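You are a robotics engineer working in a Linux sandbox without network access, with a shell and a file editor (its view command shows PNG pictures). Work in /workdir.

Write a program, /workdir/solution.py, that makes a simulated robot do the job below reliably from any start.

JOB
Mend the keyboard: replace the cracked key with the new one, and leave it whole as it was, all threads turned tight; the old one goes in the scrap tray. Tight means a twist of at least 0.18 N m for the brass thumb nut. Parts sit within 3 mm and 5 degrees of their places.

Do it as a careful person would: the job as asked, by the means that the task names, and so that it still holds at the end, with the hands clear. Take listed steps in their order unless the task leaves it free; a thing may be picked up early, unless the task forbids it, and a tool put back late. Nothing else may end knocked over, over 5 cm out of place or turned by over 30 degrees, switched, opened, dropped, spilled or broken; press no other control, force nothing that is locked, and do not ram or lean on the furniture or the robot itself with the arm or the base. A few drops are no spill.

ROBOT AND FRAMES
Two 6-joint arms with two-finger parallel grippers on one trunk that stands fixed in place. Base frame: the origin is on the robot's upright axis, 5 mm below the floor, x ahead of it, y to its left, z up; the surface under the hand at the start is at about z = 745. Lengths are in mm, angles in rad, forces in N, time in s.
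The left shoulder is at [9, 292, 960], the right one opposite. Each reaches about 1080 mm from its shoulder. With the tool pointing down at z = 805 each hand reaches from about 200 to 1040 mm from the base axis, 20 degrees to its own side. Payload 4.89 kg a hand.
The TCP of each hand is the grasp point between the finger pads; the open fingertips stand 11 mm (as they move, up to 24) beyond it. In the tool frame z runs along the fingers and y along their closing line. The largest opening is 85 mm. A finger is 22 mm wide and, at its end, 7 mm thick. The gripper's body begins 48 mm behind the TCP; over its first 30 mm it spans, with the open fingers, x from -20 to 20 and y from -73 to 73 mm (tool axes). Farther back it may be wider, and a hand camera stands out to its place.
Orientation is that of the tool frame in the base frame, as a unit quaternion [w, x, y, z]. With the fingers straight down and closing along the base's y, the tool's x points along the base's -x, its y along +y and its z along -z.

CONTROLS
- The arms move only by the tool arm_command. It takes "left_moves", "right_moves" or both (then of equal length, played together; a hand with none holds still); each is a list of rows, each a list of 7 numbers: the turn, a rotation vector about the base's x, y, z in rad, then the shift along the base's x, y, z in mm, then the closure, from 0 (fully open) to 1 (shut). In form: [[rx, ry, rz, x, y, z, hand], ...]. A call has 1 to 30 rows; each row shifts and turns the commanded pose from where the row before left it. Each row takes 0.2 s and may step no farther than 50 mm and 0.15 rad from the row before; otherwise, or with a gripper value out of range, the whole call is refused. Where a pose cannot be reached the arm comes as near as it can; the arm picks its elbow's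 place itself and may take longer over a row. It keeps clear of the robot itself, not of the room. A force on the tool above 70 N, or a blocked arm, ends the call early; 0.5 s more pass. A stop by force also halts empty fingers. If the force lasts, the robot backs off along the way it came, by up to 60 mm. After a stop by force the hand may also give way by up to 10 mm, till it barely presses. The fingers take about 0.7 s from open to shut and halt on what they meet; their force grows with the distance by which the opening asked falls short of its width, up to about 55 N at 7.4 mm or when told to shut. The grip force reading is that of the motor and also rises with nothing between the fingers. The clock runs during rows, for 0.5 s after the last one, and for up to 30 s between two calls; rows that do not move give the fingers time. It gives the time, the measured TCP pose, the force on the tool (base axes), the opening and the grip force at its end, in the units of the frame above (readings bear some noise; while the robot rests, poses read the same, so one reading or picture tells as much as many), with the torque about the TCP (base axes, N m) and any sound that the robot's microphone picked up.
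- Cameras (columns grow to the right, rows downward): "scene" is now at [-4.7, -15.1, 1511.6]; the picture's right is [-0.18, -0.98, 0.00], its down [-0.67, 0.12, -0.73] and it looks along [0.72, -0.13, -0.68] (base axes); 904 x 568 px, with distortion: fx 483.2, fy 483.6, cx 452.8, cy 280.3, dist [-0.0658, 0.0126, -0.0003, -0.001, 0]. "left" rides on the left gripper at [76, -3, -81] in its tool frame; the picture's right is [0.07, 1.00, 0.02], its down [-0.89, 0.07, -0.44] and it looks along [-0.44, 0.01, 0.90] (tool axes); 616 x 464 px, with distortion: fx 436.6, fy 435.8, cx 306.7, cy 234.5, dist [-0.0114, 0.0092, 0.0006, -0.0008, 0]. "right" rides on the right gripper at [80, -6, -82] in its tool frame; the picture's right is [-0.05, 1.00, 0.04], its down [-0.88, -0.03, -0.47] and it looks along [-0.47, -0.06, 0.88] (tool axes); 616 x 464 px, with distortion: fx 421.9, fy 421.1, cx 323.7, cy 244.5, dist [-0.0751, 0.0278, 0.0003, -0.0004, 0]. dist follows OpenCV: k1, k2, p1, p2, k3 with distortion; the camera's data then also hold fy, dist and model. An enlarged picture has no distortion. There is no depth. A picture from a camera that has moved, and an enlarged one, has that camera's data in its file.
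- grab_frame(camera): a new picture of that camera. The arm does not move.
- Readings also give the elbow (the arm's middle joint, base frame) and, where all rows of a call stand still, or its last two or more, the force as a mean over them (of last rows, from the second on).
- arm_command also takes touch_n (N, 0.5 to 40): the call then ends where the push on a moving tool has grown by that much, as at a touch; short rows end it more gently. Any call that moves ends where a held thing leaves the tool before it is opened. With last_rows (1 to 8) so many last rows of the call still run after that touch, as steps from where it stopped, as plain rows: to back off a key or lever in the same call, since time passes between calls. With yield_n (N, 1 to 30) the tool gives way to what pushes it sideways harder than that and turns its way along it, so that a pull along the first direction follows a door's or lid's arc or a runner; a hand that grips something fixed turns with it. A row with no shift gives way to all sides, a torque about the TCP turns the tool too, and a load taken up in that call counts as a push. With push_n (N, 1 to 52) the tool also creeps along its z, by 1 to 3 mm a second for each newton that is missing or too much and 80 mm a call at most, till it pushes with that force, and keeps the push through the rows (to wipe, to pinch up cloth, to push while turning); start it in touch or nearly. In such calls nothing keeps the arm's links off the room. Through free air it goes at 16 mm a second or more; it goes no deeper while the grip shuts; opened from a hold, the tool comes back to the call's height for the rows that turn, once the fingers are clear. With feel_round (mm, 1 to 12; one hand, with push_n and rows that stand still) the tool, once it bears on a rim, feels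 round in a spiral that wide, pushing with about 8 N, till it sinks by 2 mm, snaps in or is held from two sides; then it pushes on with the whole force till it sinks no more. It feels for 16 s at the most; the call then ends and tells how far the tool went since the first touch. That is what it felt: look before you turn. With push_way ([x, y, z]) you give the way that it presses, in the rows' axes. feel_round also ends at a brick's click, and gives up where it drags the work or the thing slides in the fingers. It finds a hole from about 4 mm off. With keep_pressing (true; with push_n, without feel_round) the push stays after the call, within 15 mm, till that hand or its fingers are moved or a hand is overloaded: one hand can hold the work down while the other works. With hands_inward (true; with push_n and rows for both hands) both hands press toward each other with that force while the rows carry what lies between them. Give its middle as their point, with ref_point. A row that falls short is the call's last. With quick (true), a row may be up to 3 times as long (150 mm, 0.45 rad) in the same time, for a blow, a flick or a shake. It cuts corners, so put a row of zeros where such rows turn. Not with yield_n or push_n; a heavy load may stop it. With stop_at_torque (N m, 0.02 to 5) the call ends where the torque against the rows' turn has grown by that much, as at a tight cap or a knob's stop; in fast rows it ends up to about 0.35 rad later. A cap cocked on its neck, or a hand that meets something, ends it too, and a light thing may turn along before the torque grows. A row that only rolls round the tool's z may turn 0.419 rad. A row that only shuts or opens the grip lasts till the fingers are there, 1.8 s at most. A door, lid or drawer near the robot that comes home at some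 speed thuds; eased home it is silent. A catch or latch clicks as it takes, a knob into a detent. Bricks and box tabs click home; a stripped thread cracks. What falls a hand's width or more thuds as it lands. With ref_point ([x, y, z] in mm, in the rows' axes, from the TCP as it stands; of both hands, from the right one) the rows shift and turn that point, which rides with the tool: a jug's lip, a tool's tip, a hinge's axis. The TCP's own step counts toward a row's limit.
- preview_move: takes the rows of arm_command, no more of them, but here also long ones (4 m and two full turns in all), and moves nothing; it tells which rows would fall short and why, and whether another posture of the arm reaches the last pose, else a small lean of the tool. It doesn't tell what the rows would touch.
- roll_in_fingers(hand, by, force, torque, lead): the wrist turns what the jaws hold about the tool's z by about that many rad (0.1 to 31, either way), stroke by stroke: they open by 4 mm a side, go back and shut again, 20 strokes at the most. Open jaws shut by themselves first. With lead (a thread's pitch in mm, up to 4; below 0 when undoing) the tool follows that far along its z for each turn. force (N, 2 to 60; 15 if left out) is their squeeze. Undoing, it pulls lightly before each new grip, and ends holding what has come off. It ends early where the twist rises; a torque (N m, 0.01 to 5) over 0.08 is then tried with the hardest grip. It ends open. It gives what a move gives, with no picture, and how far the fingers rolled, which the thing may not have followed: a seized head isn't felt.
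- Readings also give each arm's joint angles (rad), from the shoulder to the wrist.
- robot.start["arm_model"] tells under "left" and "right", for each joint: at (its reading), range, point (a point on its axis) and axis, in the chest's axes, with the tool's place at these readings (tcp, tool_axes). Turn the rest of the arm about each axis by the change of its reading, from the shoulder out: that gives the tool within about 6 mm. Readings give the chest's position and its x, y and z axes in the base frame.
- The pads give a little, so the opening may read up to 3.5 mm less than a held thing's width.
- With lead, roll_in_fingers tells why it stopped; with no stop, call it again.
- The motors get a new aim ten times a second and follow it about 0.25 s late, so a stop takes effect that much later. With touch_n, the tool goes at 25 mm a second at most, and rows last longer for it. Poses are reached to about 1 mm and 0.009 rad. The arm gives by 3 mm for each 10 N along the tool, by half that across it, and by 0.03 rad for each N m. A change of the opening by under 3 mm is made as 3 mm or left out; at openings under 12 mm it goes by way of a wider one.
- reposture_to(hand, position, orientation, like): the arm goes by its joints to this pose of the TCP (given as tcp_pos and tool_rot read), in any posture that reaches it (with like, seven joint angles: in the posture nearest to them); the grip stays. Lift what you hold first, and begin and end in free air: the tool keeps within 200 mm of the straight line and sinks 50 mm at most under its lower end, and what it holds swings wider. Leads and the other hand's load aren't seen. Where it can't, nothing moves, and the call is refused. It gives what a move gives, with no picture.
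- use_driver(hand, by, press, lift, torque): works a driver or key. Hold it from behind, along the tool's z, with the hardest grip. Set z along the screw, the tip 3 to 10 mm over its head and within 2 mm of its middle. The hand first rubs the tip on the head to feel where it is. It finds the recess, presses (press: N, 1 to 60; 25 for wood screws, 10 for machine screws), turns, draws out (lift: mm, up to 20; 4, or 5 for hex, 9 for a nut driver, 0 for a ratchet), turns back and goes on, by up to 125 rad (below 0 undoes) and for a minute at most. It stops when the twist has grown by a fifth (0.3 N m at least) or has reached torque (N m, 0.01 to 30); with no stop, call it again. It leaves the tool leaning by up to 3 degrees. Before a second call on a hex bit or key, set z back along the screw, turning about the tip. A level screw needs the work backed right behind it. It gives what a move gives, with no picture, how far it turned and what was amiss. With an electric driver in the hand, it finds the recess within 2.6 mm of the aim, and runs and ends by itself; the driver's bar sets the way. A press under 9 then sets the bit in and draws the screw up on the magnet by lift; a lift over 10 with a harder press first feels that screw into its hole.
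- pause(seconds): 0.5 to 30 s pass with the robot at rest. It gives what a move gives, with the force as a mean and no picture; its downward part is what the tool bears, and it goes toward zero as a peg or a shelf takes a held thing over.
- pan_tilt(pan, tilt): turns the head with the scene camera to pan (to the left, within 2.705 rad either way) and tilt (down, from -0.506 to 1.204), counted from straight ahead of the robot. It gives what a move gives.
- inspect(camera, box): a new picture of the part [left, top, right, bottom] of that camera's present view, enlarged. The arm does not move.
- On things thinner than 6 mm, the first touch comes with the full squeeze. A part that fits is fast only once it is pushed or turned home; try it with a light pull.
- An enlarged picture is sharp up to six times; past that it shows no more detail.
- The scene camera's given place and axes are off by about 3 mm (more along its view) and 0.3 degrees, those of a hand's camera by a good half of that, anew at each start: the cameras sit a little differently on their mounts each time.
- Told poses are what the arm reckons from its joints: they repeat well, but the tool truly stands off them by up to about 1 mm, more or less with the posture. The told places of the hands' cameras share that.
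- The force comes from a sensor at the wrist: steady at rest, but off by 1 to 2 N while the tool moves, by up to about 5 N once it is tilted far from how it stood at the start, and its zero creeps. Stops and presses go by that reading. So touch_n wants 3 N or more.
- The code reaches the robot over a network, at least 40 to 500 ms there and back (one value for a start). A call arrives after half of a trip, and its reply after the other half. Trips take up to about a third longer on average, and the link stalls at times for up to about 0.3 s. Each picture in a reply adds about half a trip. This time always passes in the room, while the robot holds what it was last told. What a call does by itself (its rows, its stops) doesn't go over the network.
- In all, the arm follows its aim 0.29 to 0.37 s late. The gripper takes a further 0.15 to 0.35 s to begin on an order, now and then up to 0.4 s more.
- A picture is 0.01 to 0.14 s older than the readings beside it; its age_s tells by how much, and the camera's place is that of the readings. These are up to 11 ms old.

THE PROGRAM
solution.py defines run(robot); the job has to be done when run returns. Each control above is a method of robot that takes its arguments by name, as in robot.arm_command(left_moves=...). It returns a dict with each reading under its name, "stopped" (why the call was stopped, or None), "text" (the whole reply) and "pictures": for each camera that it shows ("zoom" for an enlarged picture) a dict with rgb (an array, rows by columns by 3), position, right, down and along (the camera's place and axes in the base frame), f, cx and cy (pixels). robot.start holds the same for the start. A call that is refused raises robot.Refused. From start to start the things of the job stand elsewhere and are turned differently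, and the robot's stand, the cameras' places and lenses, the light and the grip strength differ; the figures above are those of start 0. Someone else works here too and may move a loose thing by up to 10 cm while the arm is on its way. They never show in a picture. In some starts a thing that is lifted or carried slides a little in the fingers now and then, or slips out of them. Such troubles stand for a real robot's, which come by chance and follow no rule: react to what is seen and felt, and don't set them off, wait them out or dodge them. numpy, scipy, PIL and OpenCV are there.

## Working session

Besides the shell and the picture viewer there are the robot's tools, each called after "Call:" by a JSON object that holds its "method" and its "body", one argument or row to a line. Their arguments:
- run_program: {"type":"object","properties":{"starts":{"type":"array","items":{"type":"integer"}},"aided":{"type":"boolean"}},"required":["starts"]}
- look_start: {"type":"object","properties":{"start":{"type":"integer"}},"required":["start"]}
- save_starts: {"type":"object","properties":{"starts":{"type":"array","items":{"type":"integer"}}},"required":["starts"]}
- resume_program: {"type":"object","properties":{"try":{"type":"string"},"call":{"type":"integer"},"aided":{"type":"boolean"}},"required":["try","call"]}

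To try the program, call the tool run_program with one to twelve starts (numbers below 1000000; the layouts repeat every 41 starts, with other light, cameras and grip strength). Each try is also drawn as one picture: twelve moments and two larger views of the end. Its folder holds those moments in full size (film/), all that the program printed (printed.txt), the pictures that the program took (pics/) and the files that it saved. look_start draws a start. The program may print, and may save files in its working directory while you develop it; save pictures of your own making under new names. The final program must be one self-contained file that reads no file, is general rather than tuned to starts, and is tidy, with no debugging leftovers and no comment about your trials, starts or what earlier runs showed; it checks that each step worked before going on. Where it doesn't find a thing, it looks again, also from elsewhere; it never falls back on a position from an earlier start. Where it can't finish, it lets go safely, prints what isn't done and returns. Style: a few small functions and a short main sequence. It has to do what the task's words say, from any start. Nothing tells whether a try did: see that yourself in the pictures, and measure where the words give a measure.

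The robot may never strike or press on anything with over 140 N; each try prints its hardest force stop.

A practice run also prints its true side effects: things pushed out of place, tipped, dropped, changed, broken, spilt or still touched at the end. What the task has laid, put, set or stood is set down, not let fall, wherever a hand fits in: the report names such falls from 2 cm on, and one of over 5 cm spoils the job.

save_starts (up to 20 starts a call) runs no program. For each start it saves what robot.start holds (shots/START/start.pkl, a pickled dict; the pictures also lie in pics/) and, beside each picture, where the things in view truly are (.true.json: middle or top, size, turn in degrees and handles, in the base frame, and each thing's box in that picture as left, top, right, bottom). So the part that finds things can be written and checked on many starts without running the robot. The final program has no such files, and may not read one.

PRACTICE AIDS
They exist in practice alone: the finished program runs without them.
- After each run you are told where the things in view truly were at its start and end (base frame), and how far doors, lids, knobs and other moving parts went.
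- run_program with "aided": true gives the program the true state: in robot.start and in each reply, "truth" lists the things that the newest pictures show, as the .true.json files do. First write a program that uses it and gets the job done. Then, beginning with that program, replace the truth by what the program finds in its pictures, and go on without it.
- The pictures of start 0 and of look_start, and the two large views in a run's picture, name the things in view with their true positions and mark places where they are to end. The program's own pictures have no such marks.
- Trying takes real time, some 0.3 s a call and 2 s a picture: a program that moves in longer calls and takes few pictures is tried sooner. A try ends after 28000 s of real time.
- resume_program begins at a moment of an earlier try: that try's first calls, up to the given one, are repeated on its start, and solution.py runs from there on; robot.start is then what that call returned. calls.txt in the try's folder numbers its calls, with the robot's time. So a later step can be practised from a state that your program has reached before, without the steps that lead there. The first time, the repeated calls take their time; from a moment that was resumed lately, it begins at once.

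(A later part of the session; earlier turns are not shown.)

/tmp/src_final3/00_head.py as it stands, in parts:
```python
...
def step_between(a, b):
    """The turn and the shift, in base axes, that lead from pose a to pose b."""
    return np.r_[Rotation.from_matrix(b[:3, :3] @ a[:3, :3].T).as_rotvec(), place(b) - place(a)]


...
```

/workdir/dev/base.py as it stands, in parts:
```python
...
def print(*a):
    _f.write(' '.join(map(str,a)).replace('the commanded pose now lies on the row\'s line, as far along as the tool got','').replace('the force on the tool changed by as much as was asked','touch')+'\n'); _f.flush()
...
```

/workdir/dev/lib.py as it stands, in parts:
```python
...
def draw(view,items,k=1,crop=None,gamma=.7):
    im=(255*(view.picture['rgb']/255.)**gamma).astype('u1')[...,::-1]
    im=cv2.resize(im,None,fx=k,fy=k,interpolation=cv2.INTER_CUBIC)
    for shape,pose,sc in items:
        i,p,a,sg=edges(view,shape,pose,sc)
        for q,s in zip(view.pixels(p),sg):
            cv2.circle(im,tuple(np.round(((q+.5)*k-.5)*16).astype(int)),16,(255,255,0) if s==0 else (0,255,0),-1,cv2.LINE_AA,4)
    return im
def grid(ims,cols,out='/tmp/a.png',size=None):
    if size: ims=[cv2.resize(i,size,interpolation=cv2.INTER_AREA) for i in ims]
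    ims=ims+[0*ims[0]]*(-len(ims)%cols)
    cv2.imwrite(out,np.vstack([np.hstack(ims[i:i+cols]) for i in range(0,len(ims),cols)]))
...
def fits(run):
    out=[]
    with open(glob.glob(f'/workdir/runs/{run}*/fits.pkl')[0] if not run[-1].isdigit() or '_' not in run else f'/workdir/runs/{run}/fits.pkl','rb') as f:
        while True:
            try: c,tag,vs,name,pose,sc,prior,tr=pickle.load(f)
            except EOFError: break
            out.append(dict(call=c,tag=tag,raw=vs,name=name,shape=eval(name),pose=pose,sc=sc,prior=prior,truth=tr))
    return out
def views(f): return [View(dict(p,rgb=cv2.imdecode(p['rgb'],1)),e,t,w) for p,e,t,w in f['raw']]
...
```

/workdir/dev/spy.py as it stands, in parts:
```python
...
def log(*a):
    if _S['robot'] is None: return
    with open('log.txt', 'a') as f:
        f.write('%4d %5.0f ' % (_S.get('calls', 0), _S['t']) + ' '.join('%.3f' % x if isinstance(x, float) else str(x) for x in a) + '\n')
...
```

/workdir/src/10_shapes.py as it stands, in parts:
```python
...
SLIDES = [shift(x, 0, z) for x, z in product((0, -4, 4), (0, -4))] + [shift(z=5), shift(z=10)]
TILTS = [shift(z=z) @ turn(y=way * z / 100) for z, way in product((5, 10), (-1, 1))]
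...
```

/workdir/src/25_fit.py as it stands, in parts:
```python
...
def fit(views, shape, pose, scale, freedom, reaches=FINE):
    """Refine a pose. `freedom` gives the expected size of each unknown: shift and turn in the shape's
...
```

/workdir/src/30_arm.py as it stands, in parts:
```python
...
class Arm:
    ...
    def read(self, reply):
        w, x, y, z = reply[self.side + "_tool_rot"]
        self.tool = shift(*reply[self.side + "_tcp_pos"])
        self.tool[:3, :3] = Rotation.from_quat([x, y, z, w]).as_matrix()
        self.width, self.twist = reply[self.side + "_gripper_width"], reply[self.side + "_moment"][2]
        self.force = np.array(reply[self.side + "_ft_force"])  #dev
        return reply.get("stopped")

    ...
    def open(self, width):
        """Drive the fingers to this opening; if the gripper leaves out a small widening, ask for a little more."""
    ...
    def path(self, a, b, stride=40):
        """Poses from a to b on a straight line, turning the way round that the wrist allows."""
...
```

```bash
cd /workdir && cat > /tmp/v.py <<'E'
exec(open('/workdir/dev/lib.py').read())
F=[f for f in fits('056_start740') if f['tag']=='conf' and f['call'] in (308,346)]
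ims=[]
for f in F:
    vs=views(f)
    print(f['call'],[ (t['name'],{k:t[k] for k in t if k not in('name','box')}) for t in (f['truth'] or []) if 'board' in t['name'] and 'key' not in t['name']] if isinstance(f['truth'],list) else f['truth'])
    for v in vs:
        ims.append(draw(v,[(f['shape'],f['pose'],f['sc'])],2))
grid(ims,2,size=(1000,750))
E
python3 /tmp/v.py | cut -c1-1500
```

```text
308 [('name board', {'centre': [482.0, 81.0, 825.0], 'size': [230.0, 9.0, 48.0], 'yaw': -79.0, 'tilt': 0, 'foot_top_z': [801.0, 850.0]})]
346 [('name board', {'centre': [482.0, 82.0, 825.0], 'size': [230.0, 9.0, 48.0], 'yaw': -79.0, 'tilt': 0, 'foot_top_z': [801.0, 850.0]})]
```

View /tmp/a.png

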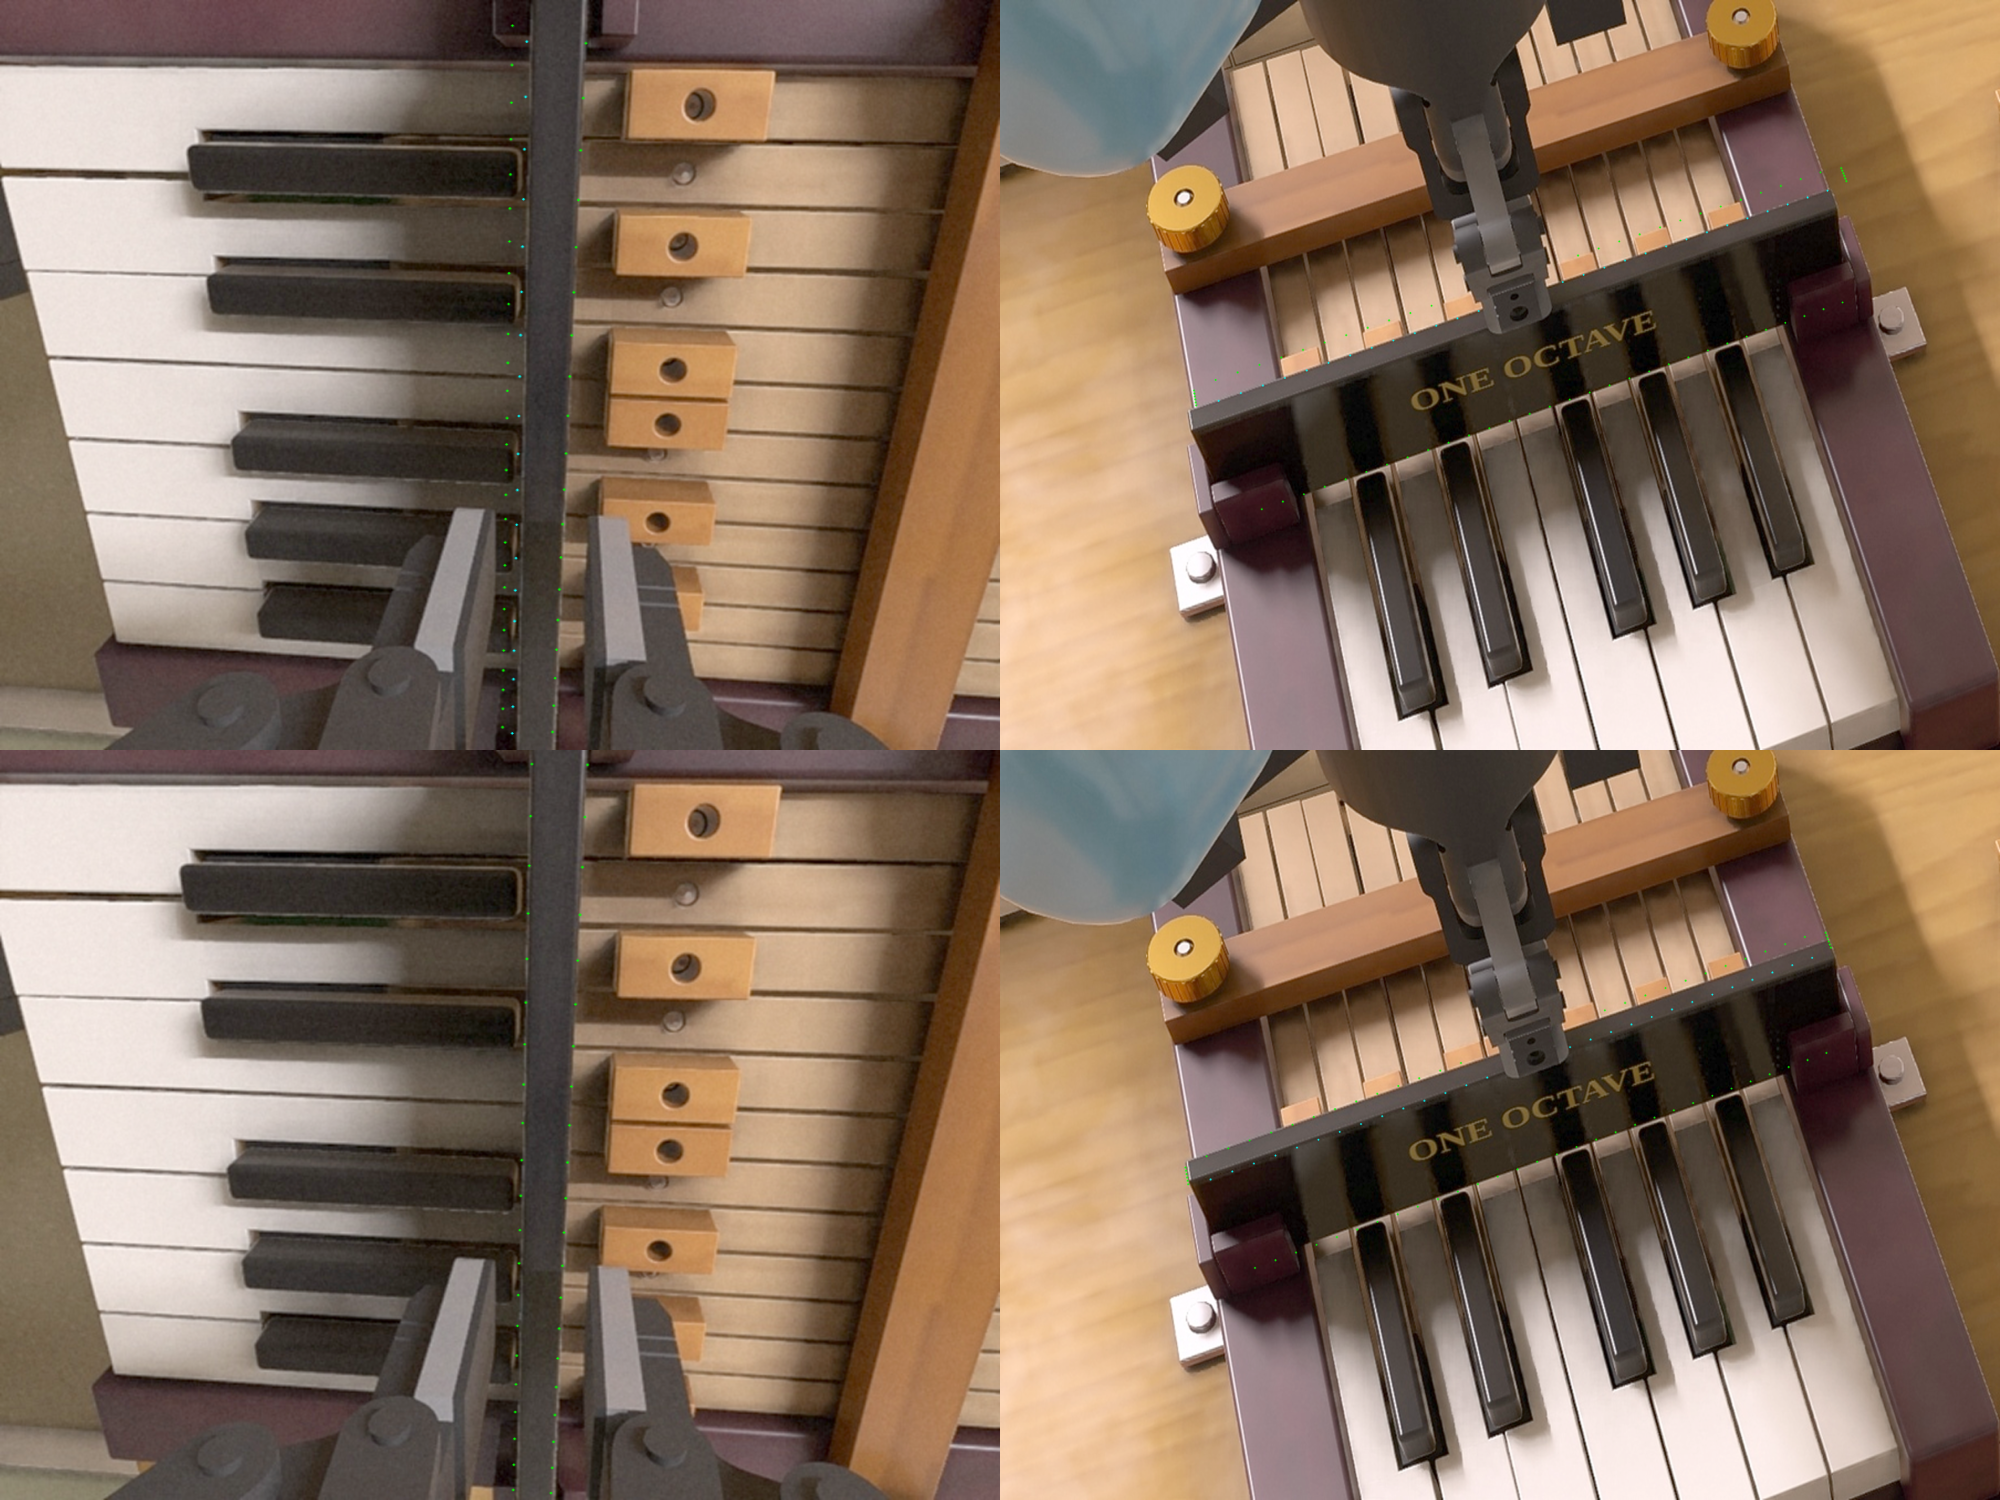

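```bash
cd /workdir && sed -n 1,200p dev/spy.py | head -70; cat > /tmp/v.py <<'E'
exec(open('/workdir/dev/lib.py').read())
import re,os
from multiprocessing import Pool
def job(run):
    out=[]
    calls=[int(l.split()[0]) for l in open(run+'/log.txt') if ' mounted ' in l and 'nut' not in l]
    for f in fits(os.path.basename(run)):
        if f['tag']=='conf' and f['call'] in calls and len(f['raw'])==2:
            vs=views(f); row=[]
            for fr in ([3,3,2,.02,.02,.02],[3,3,2,.003,.02,.02]):
                r=[fit(vs,f['shape'],f['prior']@u,f['sc'],fr) for u in SLIDES+TILTS]
                b=max(r,key=lambda x:x[2])
                m=lambda x:step_between(np.eye(4),inv(f['prior'])@x[0])*[1000,1000,1000,1,1,1]
                row.append((r[0][2],m(r[0]),b[2],m(b)))
            out.append((os.path.basename(run),f['call'],f['name'],row))
    return out
runs=sorted(glob.glob('/workdir/runs/05[3-6]_start*'))
with Pool(os.cpu_count()) as p: R=sum(p.map(job,runs),[])
pickle.dump(R,open('/tmp/R.pkl','wb'))
for r in R:
    if r[2]=='BOARD' or max(abs(r[3][0][3][:2]))>25:
        print(r[0][4:],r[1],r[2],' | '.join(f'{a:.2f} {c:.2f} {np.round(d).astype(int).tolist()}' for a,b,c,d in r[3]))
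E
nproc; time python3 /tmp/v.py
```

```text
# ---- development only
import pickle as _pk, time as _tm
np.set_printoptions(suppress=True, precision=1, linewidth=200)
_S = dict(t=0, truth={}, first={}, n=0, robot=None, seen={})
def log(*a):
    if _S['robot'] is None: return
    with open('log.txt', 'a') as f:
        f.write('%4d %5.0f ' % (_S.get('calls', 0), _S['t']) + ' '.join('%.3f' % x if isinstance(x, float) else str(x) for x in a) + '\n')
def mils(a, b):
    return step_between(a, b) * [1e3, 1e3, 1e3, 1, 1, 1]
def _note(d):
    _S['t'] = d.get('time', _S['t'])
    if d.get('truth') and d.get('pictures'):
        _S['truth'] = d['truth']
        for t in d['truth']: _S['first'].setdefault(t['name'], t)
    for k in d:
        if 'sound' in k and d[k]: log('   SOUND', d[k])
    if d.get('stopped') and 'as much as was asked' not in d['stopped'] and 'roll' not in str(d.keys()): log('   STOP', d['stopped'][:150])
def spy(robot):
    _S['robot'] = robot
    _note(robot.start)
    if 'left_tcp_pos' not in robot.start: robot.start.update({k: v for k, v in robot.pause(seconds=0.5).items() if k != 'pictures'})
    for name in ('arm_command', 'inspect', 'roll_in_fingers', 'grab_frame', 'pan_tilt', 'pause', 'preview_move', 'reposture_to'):
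        def wrapped(_f=getattr(robot, name), **kw):
            d = _f(**kw); _S['calls'] = _S.get('calls', 0) + 1; _note(d); return d
        setattr(robot, name, wrapped)
def error(part, pose, fresh=False):
    if not _S['truth'] or fresh: return ''
    c = carry(pose, part.corners.mean(0))
    ts = [t for t in _S['truth'] if part.name.split()[0] in t['name']]
    if not ts: return 'no truth'
    t = min(ts, key=lambda t: norm(c - t['centre']))
    return 'ERR %s tilt %s' % ((c - t['centre']) @ pose[:3, :3], t['tilt'])
def keep(tag, views, shape, pose, scale, prior=None):
    if _S['robot'] is None: return
    name = ([k for k, v in globals().items() if v is shape and k.isupper()] + [f'{k}[{i}].shape' for k, v in globals().items() if k.endswith('_FACES') for i, f in enumerate(v) if f.shape is shape])[0]
    _S['n'] += 1
    vs = [(dict(v.picture, rgb=cv2.imencode('.jpg', v.picture['rgb'], [1, 97])[1]), v.eye, v.tool, v.width) for v in views]
    with open('fits.pkl', 'ab') as f:
        _pk.dump((_S.get('calls', 0), tag, vs, name, pose, scale, prior, _S['truth']), f)
def spotted(b, part, views, found, point):
    if not found: return log('spotted nothing', part.name)
    q, face, pose = max(found, key=lambda f: f[0]); part.lie_on(face)
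    log('spotted', part.name, len(views), 'face', face, place(inv(b.keyboard) @ pose), heading(inv(b.keyboard) @ pose), ' '.join('%.2f' % max([0] + [f[0] for f in found if f[1] == k]) for k in range(len(part.faces))), error(part, pose))
    keep('spot', views, part.shape, pose, b.scale, dict(point=point, kb=b.keyboard, index=b.parts.index(part), parts=[(p.name, p.face, p.pose, p.known) for p in b.parts]))
def final():
    log('END cpu', _tm.process_time())
def probe(b, arm, nut):
    if not _S['truth']: return
    def yaw():
        arm.camera.look()
        return min((t for t in _S['truth'] if 'nut' in t['name']), key=lambda t: norm(place(arm.tool) - t['centre']))['yaw']
    w = arm.width
    tools = b.stroke(arm, nut, 1, 20); zero, y0 = arm.twist, yaw()
    arm.open(w - 2.8); arm.send(np.zeros((3, 6))); tw = []
    for step in list(zip(tools, tools[1:]))[:12]:
        arm.follow(step); tw.append(int(round(100 * (arm.twist - zero))))
    log('probe', tw, 'nut turned', yaw() - y0, 'of -34')
2
start113 386 BOARD 0.50 0.55 [-51, -10, 12, -1, 0, 0] | 0.53 0.56 [0, -8, 11, -1, 0, 0]
start119 327 BOARD 0.56 0.56 [-40, -3, 5, 1, 0, 0] | 0.52 0.52 [0, -11, 15, 1, 1, 0]
start120 341 BOARD 0.59 0.63 [-46, -5, 2, 0, 1, 0] | 0.54 0.55 [0, -4, 1, 0, 1, -1]
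start131 352 BOARD 0.62 0.62 [26, 7, 1, -1, 0, -2] | 0.31 0.57 [4, 3, 1, -1, 1, -2]
start140 349 BOARD 0.52 0.54 [-51, 1, 4, 1, 0, -2] | 0.52 0.53 [0, 1, 4, 1, 0, -2]
start150 723 BOARD 0.65 0.65 [31, 0, -4, 1, 0, -2] | 0.56 0.56 [0, 0, -4, 1, 0, -2]
start39 354 BOARD 0.59 0.59 [-42, 4, -4, 0, 0, -1] | 0.51 0.51 [0, 4, -4, 1, 0, -1]
start80 397 BOARD 0.46 0.46 [-48, 6, -5, 1, 1, 0] | 0.46 0.46 [0, 2, -6, 1, 1, 0]
start700 302 BOARD 0.68 0.69 [-47, -3, 4, 0, 1, 0] | 0.55 0.64 [4, 2, -2, 1, 1, 0]
start701 320 BOARD 0.51 0.51 [29, 2, 7, -2, 0, -1] | 0.44 0.46 [2, 3, 5, -2, 0, -1]
start702 298 BOARD 0.64 0.74 [33, -5, -2, 0, 1, -2] | 0.60 0.60 [0, -1, 2, 0, 1, -2]
start703 321 BOARD 0.73 0.73 [31, -6, -5, 0, 0, -2] | 0.63 0.63 [0, 0, 1, 0, 0, -2]
start704 345 BOARD 0.58 0.59 [31, 3, 7, 1, 1, -1] | 0.53 0.54 [0, 3, 8, 1, 1, -1]
start705 354 BOARD 0.47 0.50 [21, -5, -4, 0, 0, -1] | 0.46 0.46 [0, 5, -1, 0, 0, -1]
start706 336 BOARD 0.62 0.65 [-47, 7, -4, 1, 0, -1] | 0.58 0.58 [0, 8, -5, 1, 0, -1]
start707 331 BOARD 0.68 0.71 [34, 8, 3, 0, 0, -2] | 0.50 0.50 [0, -3, -6, -1, 1, -3]
start708 346 BOARD 0.46 0.48 [-2, 4, 3, 1, -1, 0] | 0.47 0.51 [-1, 4, 3, 1, -1, 0]
start709 343 BOARD 0.76 0.76 [34, 0, -2, 0, 0, -2] | 0.64 0.67 [5, 4, 2, 0, 0, -3]
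start710 366 BOARD 0.68 0.68 [42, 7, 8, 0, 1, -3] | 0.56 0.56 [0, 6, 8, 0, 1, -3]
start711 302 BOARD 0.55 0.56 [20, 11, 6, 0, 0, -1] | 0.56 0.56 [0, 11, 3, 0, 1, -2]
start710 352 BOARD 0.69 0.70 [41, -7, -8, 0, 0, -2] | 0.56 0.57 [0, -7, -8, 0, 0, -2]
start712 309 BOARD 0.45 0.53 [-47, 2, 2, 0, 0, 0] | 0.44 0.45 [0, -4, 6, 0, 0, 0]
start713 328 BOARD 0.69 0.70 [-46, 0, -1, 1, 0, -1] | 0.59 0.60 [0, -5, 6, 1, 0, -1]
start714 303 BOARD 0.55 0.65 [-46, -7, 7, 1, 0, 0] | 0.39 0.39 [1, 3, -3, 1, 1, 0]
start715 176 KEY 0.54 0.61 [8, 30, 5, 0, 0, 1] | 0.54 0.61 [1, 29, 5, 0, 0, 1]
start715 327 BOARD 0.55 0.56 [-35, 4, -3, 0, 0, 0] | 0.50 0.50 [0, 5, -4, 0, 0, 0]
start716 311 BOARD 0.39 0.45 [-55, 9, -6, 2, 1, 0] | 0.36 0.42 [0, -3, 2, 1, 1, 0]
start717 325 BOARD 0.56 0.58 [9, 5, 2, 1, -1, 2] | 0.55 0.56 [0, 5, 2, 1, -1, 2]
start718 333 BOARD 0.45 0.57 [17, 10, 9, 1, 0, 0] | 0.40 0.50 [1, -1, 4, 0, 0, 0]
start719 299 BOARD 0.55 0.56 [-39, 4, -7, 0, 0, -1] | 0.55 0.56 [0, 4, -7, 1, 0, -1]
start720 291 BOARD 0.49 0.55 [27, 0, 3, 0, 1, -2] | 0.51 0.57 [0, -2, 3, 0, 1, -2]
start721 314 BOARD 0.56 0.59 [21, 4, 1, -1, 0, -2] | 0.50 0.51 [1, 4, 3, -1, 0, -2]
start722 346 BOARD 0.64 0.65 [-43, 3, 0, -1, 0, 0] | 0.60 0.60 [0, 3, 0, -1, 0, 0]
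start723 310 BOARD 0.49 0.49 [-47, 1, -2, -1, 0, 0] | 0.36 0.45 [0, 5, -9, 0, 0, 0]
start725 364 BOARD 0.59 0.62 [12, 5, -6, 0, 0, -1] | 0.53 0.54 [0, 5, -6, 0, 0, -1]
start726 466 BOARD 0.44 0.49 [-52, 7, -3, 1, 1, 0] | 0.46 0.55 [4, 2, 2, 6, 1, 0]
start727 322 BOARD 0.52 0.52 [-47, 1, -1, 0, 1, -1] | 0.51 0.53 [2, -8, 9, 0, 1, 0]
start729 382 BOARD 0.56 0.57 [-42, 1, 0, 1, -1, -1] | 0.51 0.55 [4, -2, 3, 1, 0, 0]
start730 326 BOARD 0.47 0.47 [-47, 6, -3, 1, 0, -1] | 0.45 0.46 [0, -9, 13, 0, -1, -2]
start731 186 KEY 0.60 0.62 [5, 26, 1, 0, 1, 0] | 0.61 0.62 [1, 26, 2, 0, 1, 0]
start731 325 BOARD 0.69 0.69 [-45, 0, -4, 1, -1, -1] | 0.55 0.55 [3, -9, 5, 1, 0, -1]
start738 303 BOARD 0.41 0.47 [-2, -19, 6, 1, 0, 1] | 0.40 0.47 [0, -19, 6, 1, 0, 1]
start739 322 BOARD 0.38 0.44 [-57, -1, 4, 0, 1, -1] | 0.49 0.49 [0, 1, 4, 0, 1, -1]
start740 308 BOARD 0.46 0.49 [7, 11, 8, 1, 0, 0] | 0.46 0.48 [3, 10, 7, 1, 0, 0]
start740 328 BOARD 0.41 0.44 [-132, -2, -2, 3, 0, 8] | 0.41 0.41 [3, 7, 5, 1, 0, 0]
start740 346 BOARD 0.43 0.45 [-132, -4, -4, 4, 0, 8] | 0.40 0.43 [3, 9, 6, 0, 0, 0]
real	0m41.674s
user	1m11.288s
sys	0m0.644s
```

```bash
cd /workdir && ./build.sh final && grep -nE '#dev|log\(|keep\(|spy|spotted|truth|open\(.*["\x27]|pickle' solution.py; python3 -m pyflakes solution.py 2>&1 | head; cat src/20_see.py src/26_search.py src/30_arm.py | grep -v '#dev$'; grep -n 'def close_views' solution.py
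```

```text
1168 solution.py
238:        self.image = np.log(cv2.GaussianBlur(picture["rgb"].astype(np.float32), (0, 0), 0.8) + 30)
1074:            taker.open(part.width + 20)
1079:                taker.open(part.width + 20)
1082:            giver.open(giver.width + 12)
python3.13: No module named pyflakes
# ---------------------------------------------------------------- seeing

def camera_pose(picture):
    pose = shift(*picture["position"])
    pose[:3, :3] = np.transpose([picture["right"], picture["down"], picture["along"]])
    return pose


def project(picture, eye, points):
    local = carry(inv(eye), points)
    return local[..., :2] / np.maximum(local[..., 2:], 1) * picture["f"] + [picture["cx"], picture["cy"]]


def sample(image, pixels):
    return cv2.remap(image, pixels.astype(np.float32), None, cv2.INTER_LINEAR, borderMode=cv2.BORDER_REPLICATE)


class View:
    """An undistorted picture in log colour, with the poses of its camera and of the hand that bore it."""

    def __init__(self, picture, eye, tool=None, width=0):
        self.picture, self.eye, self.tool, self.width = picture, eye, tool, width
        self.image = np.log(cv2.GaussianBlur(picture["rgb"].astype(np.float32), (0, 0), 0.8) + 30)

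    def pixels(self, points):
        return project(self.picture, self.eye, points)

    def shows(self, points):
        """Which of the points lie in the picture and are not behind the fingers."""
        pixels = self.pixels(points)
        seen = np.all((pixels > 3) & (pixels < np.array(self.image.shape[1::-1]) - 4), axis=1)
        if self.tool is not None:
            back = inv(self.tool)
            seen &= fingers(round(self.width)).cast(place(back @ self.eye), carry(back, points))[0] > 1
        return seen


def blueness(views, pose, scale, x0, x1):
    """How blue a stretch of the top of the key at this pose is."""
    points = carry(pose, scale * np.linspace([x0, 0, -12], [x1, 0, -12], 20))
    colours = np.vstack([sample(view.image, view.pixels(points)[None])[0, view.shows(points)] for view in views])
    return np.median(colours[:, 2] - colours[:, 0]) if len(colours) else np.nan


def front_tint(views, pose, scale):
    """How much bluer the key's front is than its wooden tail: the new key's is white, the cracked key's yellowed."""
    return blueness(views, pose, scale, -155, -40) - blueness(views, pose, scale, 20, 135)


def yellowed_key(views, keyboard, scale):
    """The note of the keyboard's white key whose head is the yellowest."""
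    keys = [keyboard @ shift(scale * x) @ turn(z=PI / 2) for x in HEADS]
    return "CDEFGAB"[np.nanargmin([blueness(views, key, scale, -220, -190) for key in keys])]


def reads_along(views, pose, scale):
    """Whether "ONE OCTAVE" on the flat name board runs along the pose's x: then its widest gap comes early."""
    strip = carry(pose, scale * np.dstack(np.meshgrid(np.arange(-50, 51), np.arange(-10, 11), 0)))
    ink = np.median([np.ptp(sample(view.image, view.pixels(strip))[..., 0], axis=0) for view in views], axis=0)
    letters = np.flatnonzero(ink >= np.mean(np.percentile(ink, [5, 75])))
    return letters[np.diff(letters).argmax()] < letters.mean()


class Camera:
    """The scene camera or a hand's; `error` is what its told pose is off by."""

    def __init__(self, robot, name, arm=None):
        self.robot, self.name, self.arm = robot, name, arm
        self.lens = robot.grab_frame(camera=name)["pictures"][name]
        self.error = np.eye(4)

    def look(self, points=None, arm=None):
        """A picture of the whole view, or one enlarged around the points, in which the arm may be."""
        size, arm = np.array(self.lens["rgb"].shape[1::-1]), self.arm or arm
        low, high = 0 * size, size
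        if points is not None:
            pixels = np.clip(project(self.lens, camera_pose(self.lens), points), 0, size)
            half = size / 2 * np.clip(max((np.ptp(pixels, axis=0) + 30) / size), 0.2, 1)
            middle = np.clip((pixels.min(0) + pixels.max(0)) / 2, half, size - half)
            low, high = middle - half, middle + half
        picture = self.robot.inspect(camera=self.name, box=[round(x) for x in (*low, *high)])["pictures"]["zoom"]
        return View(picture, camera_pose(picture) @ self.error, arm and arm.tool, arm and arm.width)


def edge_maps(view, grid):
    """How clearly the picture grows lighter at the grid's points: in 16 directions, then in these or their opposites."""
    fine = cv2.resize(view.pixels(grid), None, fx=2, fy=2)
    image = cv2.GaussianBlur(sample(view.image, fine), (0, 0), 0.8)
    dy, dx = np.gradient(image, axis=(0, 1))
    slopes = [dx * np.cos(k * PI / 8) + dy * np.sin(k * PI / 8) for k in range(8)]
    sizes = [norm(slope, axis=2) for slope in slopes]
    clear = [np.maximum(sizes[k] - 1.5 * sizes[k - 4], 0) / (sizes[k] + 0.03) for k in range(8)]
    maps = [cv2.dilate(np.float32(clear[k] * (sign * slopes[k].sum(2) > 0)), np.ones((3, 3)))
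            for sign, k in product((1, -1), range(8))]
    maps = [cv2.resize(one, grid.shape[1::-1], interpolation=cv2.INTER_AREA) for one in maps]
    return np.array(maps + [np.maximum(maps[k], maps[k - 8]) for k in range(16)])


def search(views, shape, frame, radius, scales, grain, count=5):
    """The likeliest poses and scales of the shape in the frame's plane, within the radius of its origin."""
    above = View(dict(views[0].picture, rgb=np.zeros((1, 1, 3)), f=3000), shift(z=2000) @ DOWN)
    _, points, aside, signs = edges(above, shape, np.eye(4), 1, framed=False)
    chosen = np.flatnonzero(points[:, 2] > -13)
    points, aside, signs = (x[chosen[::1 + len(chosen) // 150]] for x in (points, aside, signs))
    extent = norm(points[:, :2], axis=1).max() * max(scales)
    half, margin = int(radius / grain), int(extent / grain) + 1
    axis = grain * np.arange(-half - margin, half + margin + 1)
    levels = 6 * np.round(points[:, 2] / 6)
    maps = {z: sum(edge_maps(view, carry(frame, np.dstack(np.meshgrid(axis, axis, z)))) for view in views) for z in set(levels)}
    best, found = np.zeros((2 * half + 1,) * 2, np.float32), np.zeros((2 * half + 1,) * 2 + (2,))
    for yaw, scale in product(np.arange(0, 2 * PI, min(2.5 * grain / extent, 0.2)), scales):
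        cells = np.round(carry(turn(z=yaw), scale * points)[:, :2] / grain).astype(int) + margin
        ways = np.round((np.arctan2(aside[:, 1], aside[:, 0]) + yaw) * 8 / PI + 8 * (signs < 0)).astype(int) % 16
        score = sum(maps[z][way][y:y + 2 * half + 1, x:x + 2 * half + 1]
                    for z, way, (x, y) in zip(levels, ways + 16 * (signs == 0), cells))
        found[score > best] = yaw, scale
        best = np.maximum(best, score)
    peaks = np.argwhere(best == cv2.dilate(best, np.ones((5, 5))))
    return [(frame @ shift(axis[x + margin], axis[y + margin]) @ turn(z=found[y, x, 0]), found[y, x, 1])
            for y, x in sorted(peaks, key=lambda peak: -best[tuple(peak)])[:count]]


# ---------------------------------------------------------------- arms

def lean_and_yaw(tool):
    """A tool's orientation as a lean away from straight down and a yaw about its own axis."""
    axis = np.cross(tool[:3, 2], UP)
    lean = unit(axis) * np.arccos(np.clip(-tool[2, 2], -1, 1))
    return lean, heading(turn(*-lean) @ tool @ DOWN)


def tool_at(point, yaw, lean=(0, 0, 0)):
    return shift(*point) @ turn(*lean) @ turn(z=yaw) @ DOWN


class Arm:
    """One arm with its gripper and its camera."""

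    def __init__(self, robot, side):
        self.robot, self.side = robot, side
        self.base = np.add(robot.start["chest position"], robot.start["arm_model"][side]["point"][0])
        self.rest = tool_at(self.base + [370, 50 * np.sign(self.base[1]), 240], 0)
        self.read(robot.start)
        self.closure, self.load = 0.0, None
        self.camera = Camera(robot, side, self)

    def read(self, reply):
        w, x, y, z = reply[self.side + "_tool_rot"]
        self.tool = shift(*reply[self.side + "_tcp_pos"])
        self.tool[:3, :3] = Rotation.from_quat([x, y, z, w]).as_matrix()
        self.width, self.twist = reply[self.side + "_gripper_width"], reply[self.side + "_moment"][2]
        return reply.get("stopped")

    def send(self, steps, **options):
        """Play the steps and come to rest; tell why they were stopped, if they were."""
        rows = [[*map(float, step), self.closure] for step in (*steps, *np.zeros((2, 6)))]
        for first in range(0, len(rows), 30):
            stopped = self.read(self.robot.arm_command(**{self.side + "_moves": rows[first:first + 30]}, **options))
            if self.load and ("left the tool" in str(stopped) or self.width < self.load.width - 5):
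                part, self.load = self.load, None
                part.pose, part.known = self.tool @ part.hold, False
                raise Trouble(f"the {part.name} slipped out of the fingers")
            if stopped:
                return stopped
        return None

    def open(self, width):
        """Drive the fingers to this opening; if the gripper leaves out a small widening, ask for a little more."""
        self.closure, before = float(np.clip(1 - width / 85, 0, 1)), self.width
        if abs(min(width, 85) - before) > 1:
            self.send([np.zeros(6)])
            if before < width < before + 5 and self.width < before + 1:
                self.open(width + 1)

    def bearing(self, tool):
        """The direction in which the arm points from its base to hold the tool so."""
        wrist = carry(tool, [0, 0, -242]) - self.base
        return np.arctan2(wrist[1], wrist[0]) + np.sign(self.base[1]) * np.arcsin(134 / max(norm(wrist[:2]), 134))

    def roll(self, tool):
        return wrap(lean_and_yaw(tool)[1] - self.bearing(tool))

    def links(self, tool):
        """Centres of 45 mm balls that cover the arm's underside; None if out of reach or at the other hand."""
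        ahead = turn(z=self.bearing(tool))[:3, 0]
        inward = np.cross(ahead, UP) * np.sign(self.base[1])
        hand = carry(tool, [0, 0, -242])
        knee = hand - 100 * unit(np.cross(tool[:3, 2], np.cross(UP, ahead)))
        wrist = knee - 134 * inward
        span = wrist - self.base
        if not 250 < norm(span) < 803 or abs(self.roll(tool)) > 2.75 or norm(hand - place(self.rest) * [1, -1, 1]) < 190:
            return None
        along = (425 ** 2 - 392 ** 2 + span @ span) / (2 * norm(span))
        raised = np.cross(unit(span), np.cross(UP, ahead))
        elbow = self.base + along * unit(span) + np.sqrt(425 ** 2 - along ** 2) * raised - 15 * UP
        bones = [(self.base + 138 * inward - 15 * UP, elbow + 138 * inward), (elbow, wrist),
                 (wrist, knee), (knee, hand), (hand, carry(tool, [0, 0, -20])), (hand, carry(tool, [75, 0, -95]))]
        return np.vstack([np.linspace(a, b, 9) for a, b in bones])

    def path(self, a, b, stride=40):
        """Poses from a to b on a straight line, turning the way round that the wrist allows."""
        leans = lean_and_yaw(a)[0], lean_and_yaw(b)[0]
        yaws = self.bearing(a) + self.roll(a), self.bearing(b) + self.roll(b)
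        angle = abs(yaws[1] - yaws[0]) + norm(leans[1] - leans[0])
        count = 2 + int(max(norm(place(b) - place(a)) / stride, angle / 0.14))
        return [tool_at(*state) for state in
                zip(np.linspace(place(a), place(b), count), np.linspace(*yaws, count), np.linspace(*leans, count))]

    def follow(self, poses, **options):
        return self.send(map(step_between, poses, poses[1:]), **options)

    def move(self, goal, stride=40, **options):
        return self.follow(self.path(self.tool, goal, stride), **options)

    def settle(self, goal):
        """Go to a nearby pose as exactly as the arm can."""
        for _ in range(3):
            if np.all(abs(step_between(self.tool, goal)) < [0.006] * 3 + [0.6] * 3):
                return
            if self.move(goal, stride=15):
                break
        if norm(place(goal) - place(self.tool)) > 3:
            raise Trouble(f"the {self.side} arm did not get where it was sent")

    def lower(self, goal, gently, force=4):
        """Go down to the goal, the last stretch slowly, or till a touch. Returns the height left."""
        above = shift(z=min(gently, self.tool[2, 3] - goal[2, 3])) @ goal
        self.follow(self.path(self.tool, above, 5) + self.path(above, goal, 1.5)[1:], touch_n=force)
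        return self.tool[2, 3] - goal[2, 3]

    def wiggle(self, radius):
        """Press lightly and feel round in a spiral, so that a held part finds its pins."""
        phase = np.linspace(0, 1, 31)
        swing = np.minimum(phase / 0.85, (1 - phase) / 0.15)
        around = radius * swing * np.exp(6j * PI * phase)
        twist = 0.005 * radius * swing * np.sin(10 * PI * phase)
        self.send(np.diff(np.c_[0 * phase, 0 * phase, twist, around.real, around.imag, 0 * phase], axis=0),
                  push_n=3, push_way=[0, 0, -1])

    def roll_nut(self, way, torque):
        """Roll a nut on (1) or off (-1) about the tool's axis till something stops it."""
        for _ in range(6):
            reply = self.robot.roll_in_fingers(hand=self.side, by=31 * way, force=15, torque=torque, lead=way)
            if self.read(reply):
                break


767:    def close_views(self, part, point):
```

```bash
cd /workdir && awk '/def close_views/,/def confirm/' src/40_bench.py | grep -v '#dev$'
```

```text
    def close_views(self, part, point):
        """Views of the point from several sides, by the nearest hand that can take them."""
        for arm in self.arms_by_distance(point):
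            views = self.survey(arm, point, [(roll, 220 + 0.6 * part.corners.max(), 0) for roll in (-1.9, 0, 1.9)])
            if len(views) > 1:
                return views
        return []

    def may_be(self, part, views, pose):
        """Whether what is at the pose can be the part: not its twin, not inside something or afloat, and with its marks."""
        middle, points = carry(pose, [part.corners.mean(0)]), carry(pose, self.scale * part.shape.points)
        x, y, z = carry(inv(self.keyboard), middle[0]) / self.scale
        if part.kind is TRAY:
            return z < TABLE_LEVEL + 22 and part.gap(pose, self.keyboard, self.scale * BODY.corners) > 0
        home, over = self.is_home(part, pose), abs(x) < 110 and -225 < y < 75
        if over and z < (-22 if home else -10) or not (home or self.is_free(part, middle, 0)):
            return False
        if any(twin.kind is part.kind and part.gap(pose, twin.pose, twin.corners) < 0 for twin in self.others(part)):
            return False
        if part.kind is NUT and not home:
            return self.is_free(part, points, -3) and (z < -30 or not self.is_free(part, points - 10 * UP, 0))
        if over and self.is_free(part, points, 12):
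            return False
        if part.kind is BOARD and part.face:
            return reads_along(views, pose, self.scale) == (part.face == 1)
        low, high = (0.18, np.inf) if part.spare else (-0.2, 0.02)
        return part.shape is not KEY or low < front_tint(views, pose, self.scale) < high

    def floors(self, part, point):
        """Planes near the point on which the part may lie: the table, and after a fall the keyboard or a slope off it."""
        x, y, _ = carry(inv(self.keyboard), point) / self.scale
        fell = part.pose is not None and abs(x) < 240
        levels = [TABLE_LEVEL + 3, -30, -12, 0, 14] if fell else [TABLE_LEVEL + 3]
        slopes = np.copysign([0.3, 0.45], x) if fell and part.kind is not NUT else []
        return ([self.at(x, y, z) for z in levels]
                + [self.at(np.copysign(113, x), y, -6) @ turn(y=slope) @ shift(np.copysign(50, x)) for slope in slopes])

    def sightings(self, part, views, point, radius, face):
        """Likely places near the point for the part on this face: quality, face and pose.
        A seated rail or key hides some of its edges, which the quality allows for."""
        part.lie_on(face)
        guesses = [] if part.pose is None or face else [self.keyboard @ part.seat]
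        ends = [turn(z=yaw) for yaw in np.arange(0, part.period, PI)]
        for floor in self.floors(part, point):
            top = floor @ shift(z=part.height)
            found = search(views, part.shape, top, radius, [self.scale], 2.5, 40)
            poses = [part.turned_like(pose, part.pose) @ end for (pose, _), end in product(found, ends)]
            guesses += [pose for pose in poses if self.may_be(part, views, pose)][:4 * len(ends)]
            guesses += [] if part.pose is None else [top @ turn(z=heading(part.pose) - heading(top))]
        freedom = [5, 5, 7, 0.1, 0.1, 0.05, 0.005] if len(views) > 1 else [5, 5, 2, 0, 0, 0.05]
        fits = [fit(views, part.shape, guess, self.scale, freedom, WIDE + FINE[2:]) for guess in guesses]
        return [(quality * (1.5 if part.shape in (RAIL, KEY) and self.is_home(part, pose) else part.favour), face, pose)
                for pose, _, quality in fits if self.may_be(part, views, pose)]

    def spot(self, part, views, point, radius):
        """The best of the sightings on any face."""
        found = [one for face in range(len(part.faces)) if views for one in self.sightings(part, views, point, radius, face)]
        return max(found, key=lambda one: one[0], default=(0, 0, None))

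    def whereabouts(self, part):
        """Points near which to look for the part: where it last was, where the scene camera spots it, then all round."""
        if part.pose is not None:
            yield np.r_[place(part.pose)[:2], self.at(0, 0, -20)[2, 3]]
        self.rest()
        sides = [place(self.at(x, -50, TABLE_LEVEL)) for x in (300, -300)]
        views = [self.scene.look(side + 330 * np.array([[1, 0, 0], [0, 1, 0], [-1, 0, 0], [0, -1, 0]])) for side in sides]
        found = [self.spot(part, [view], side, 200) for view, side in zip(views, sides)]
        yield from (place(pose) for quality, _, pose in sorted(found, key=lambda one: -one[0]) if quality > 0.2)
        yield from (place(self.at(x, y, -20)) for x, y in product((200, 400, 0, -200, -400), (-10, -180)))

    def locate(self, part):
        """Find the part, on the table or on the keyboard, unless its place is known."""
        if part.known:
            return
        for point in self.whereabouts(part):
            quality, face, pose = self.spot(part, self.close_views(part, point), point, 125)
            if 0.27 < quality <= 0.35:
                quality, face, pose = self.spot(part, self.close_views(part, place(pose)), place(pose), 40)
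            if quality > 0.35:
                part.lie_on(face)
                part.pose, part.known = part.turned_like(pose, self.keyboard if part.period == ROUND else pose), True
                return
        raise Trouble(f"the {part.name} was not found")

    def look(self, arm, part):
        """Views of the part by the hand's camera and by the scene camera, both tied to the keyboard."""
        hand, scene = arm.camera.look(), self.scene.look(carry(part.pose, part.corners), arm)
        self.seen = fit([hand], BODY, self.keyboard, self.scale, [1, 1, 0.5, 0, 0, 0.003], FINE[1:])[0]
        fit([scene], BODY, self.seen, self.scale, [0] * 7 + [1.5, 1.5], FINE[1:])
        return [hand, scene]

    def confirm(self, views, part, freedom, upsets=(shift(),)):
```

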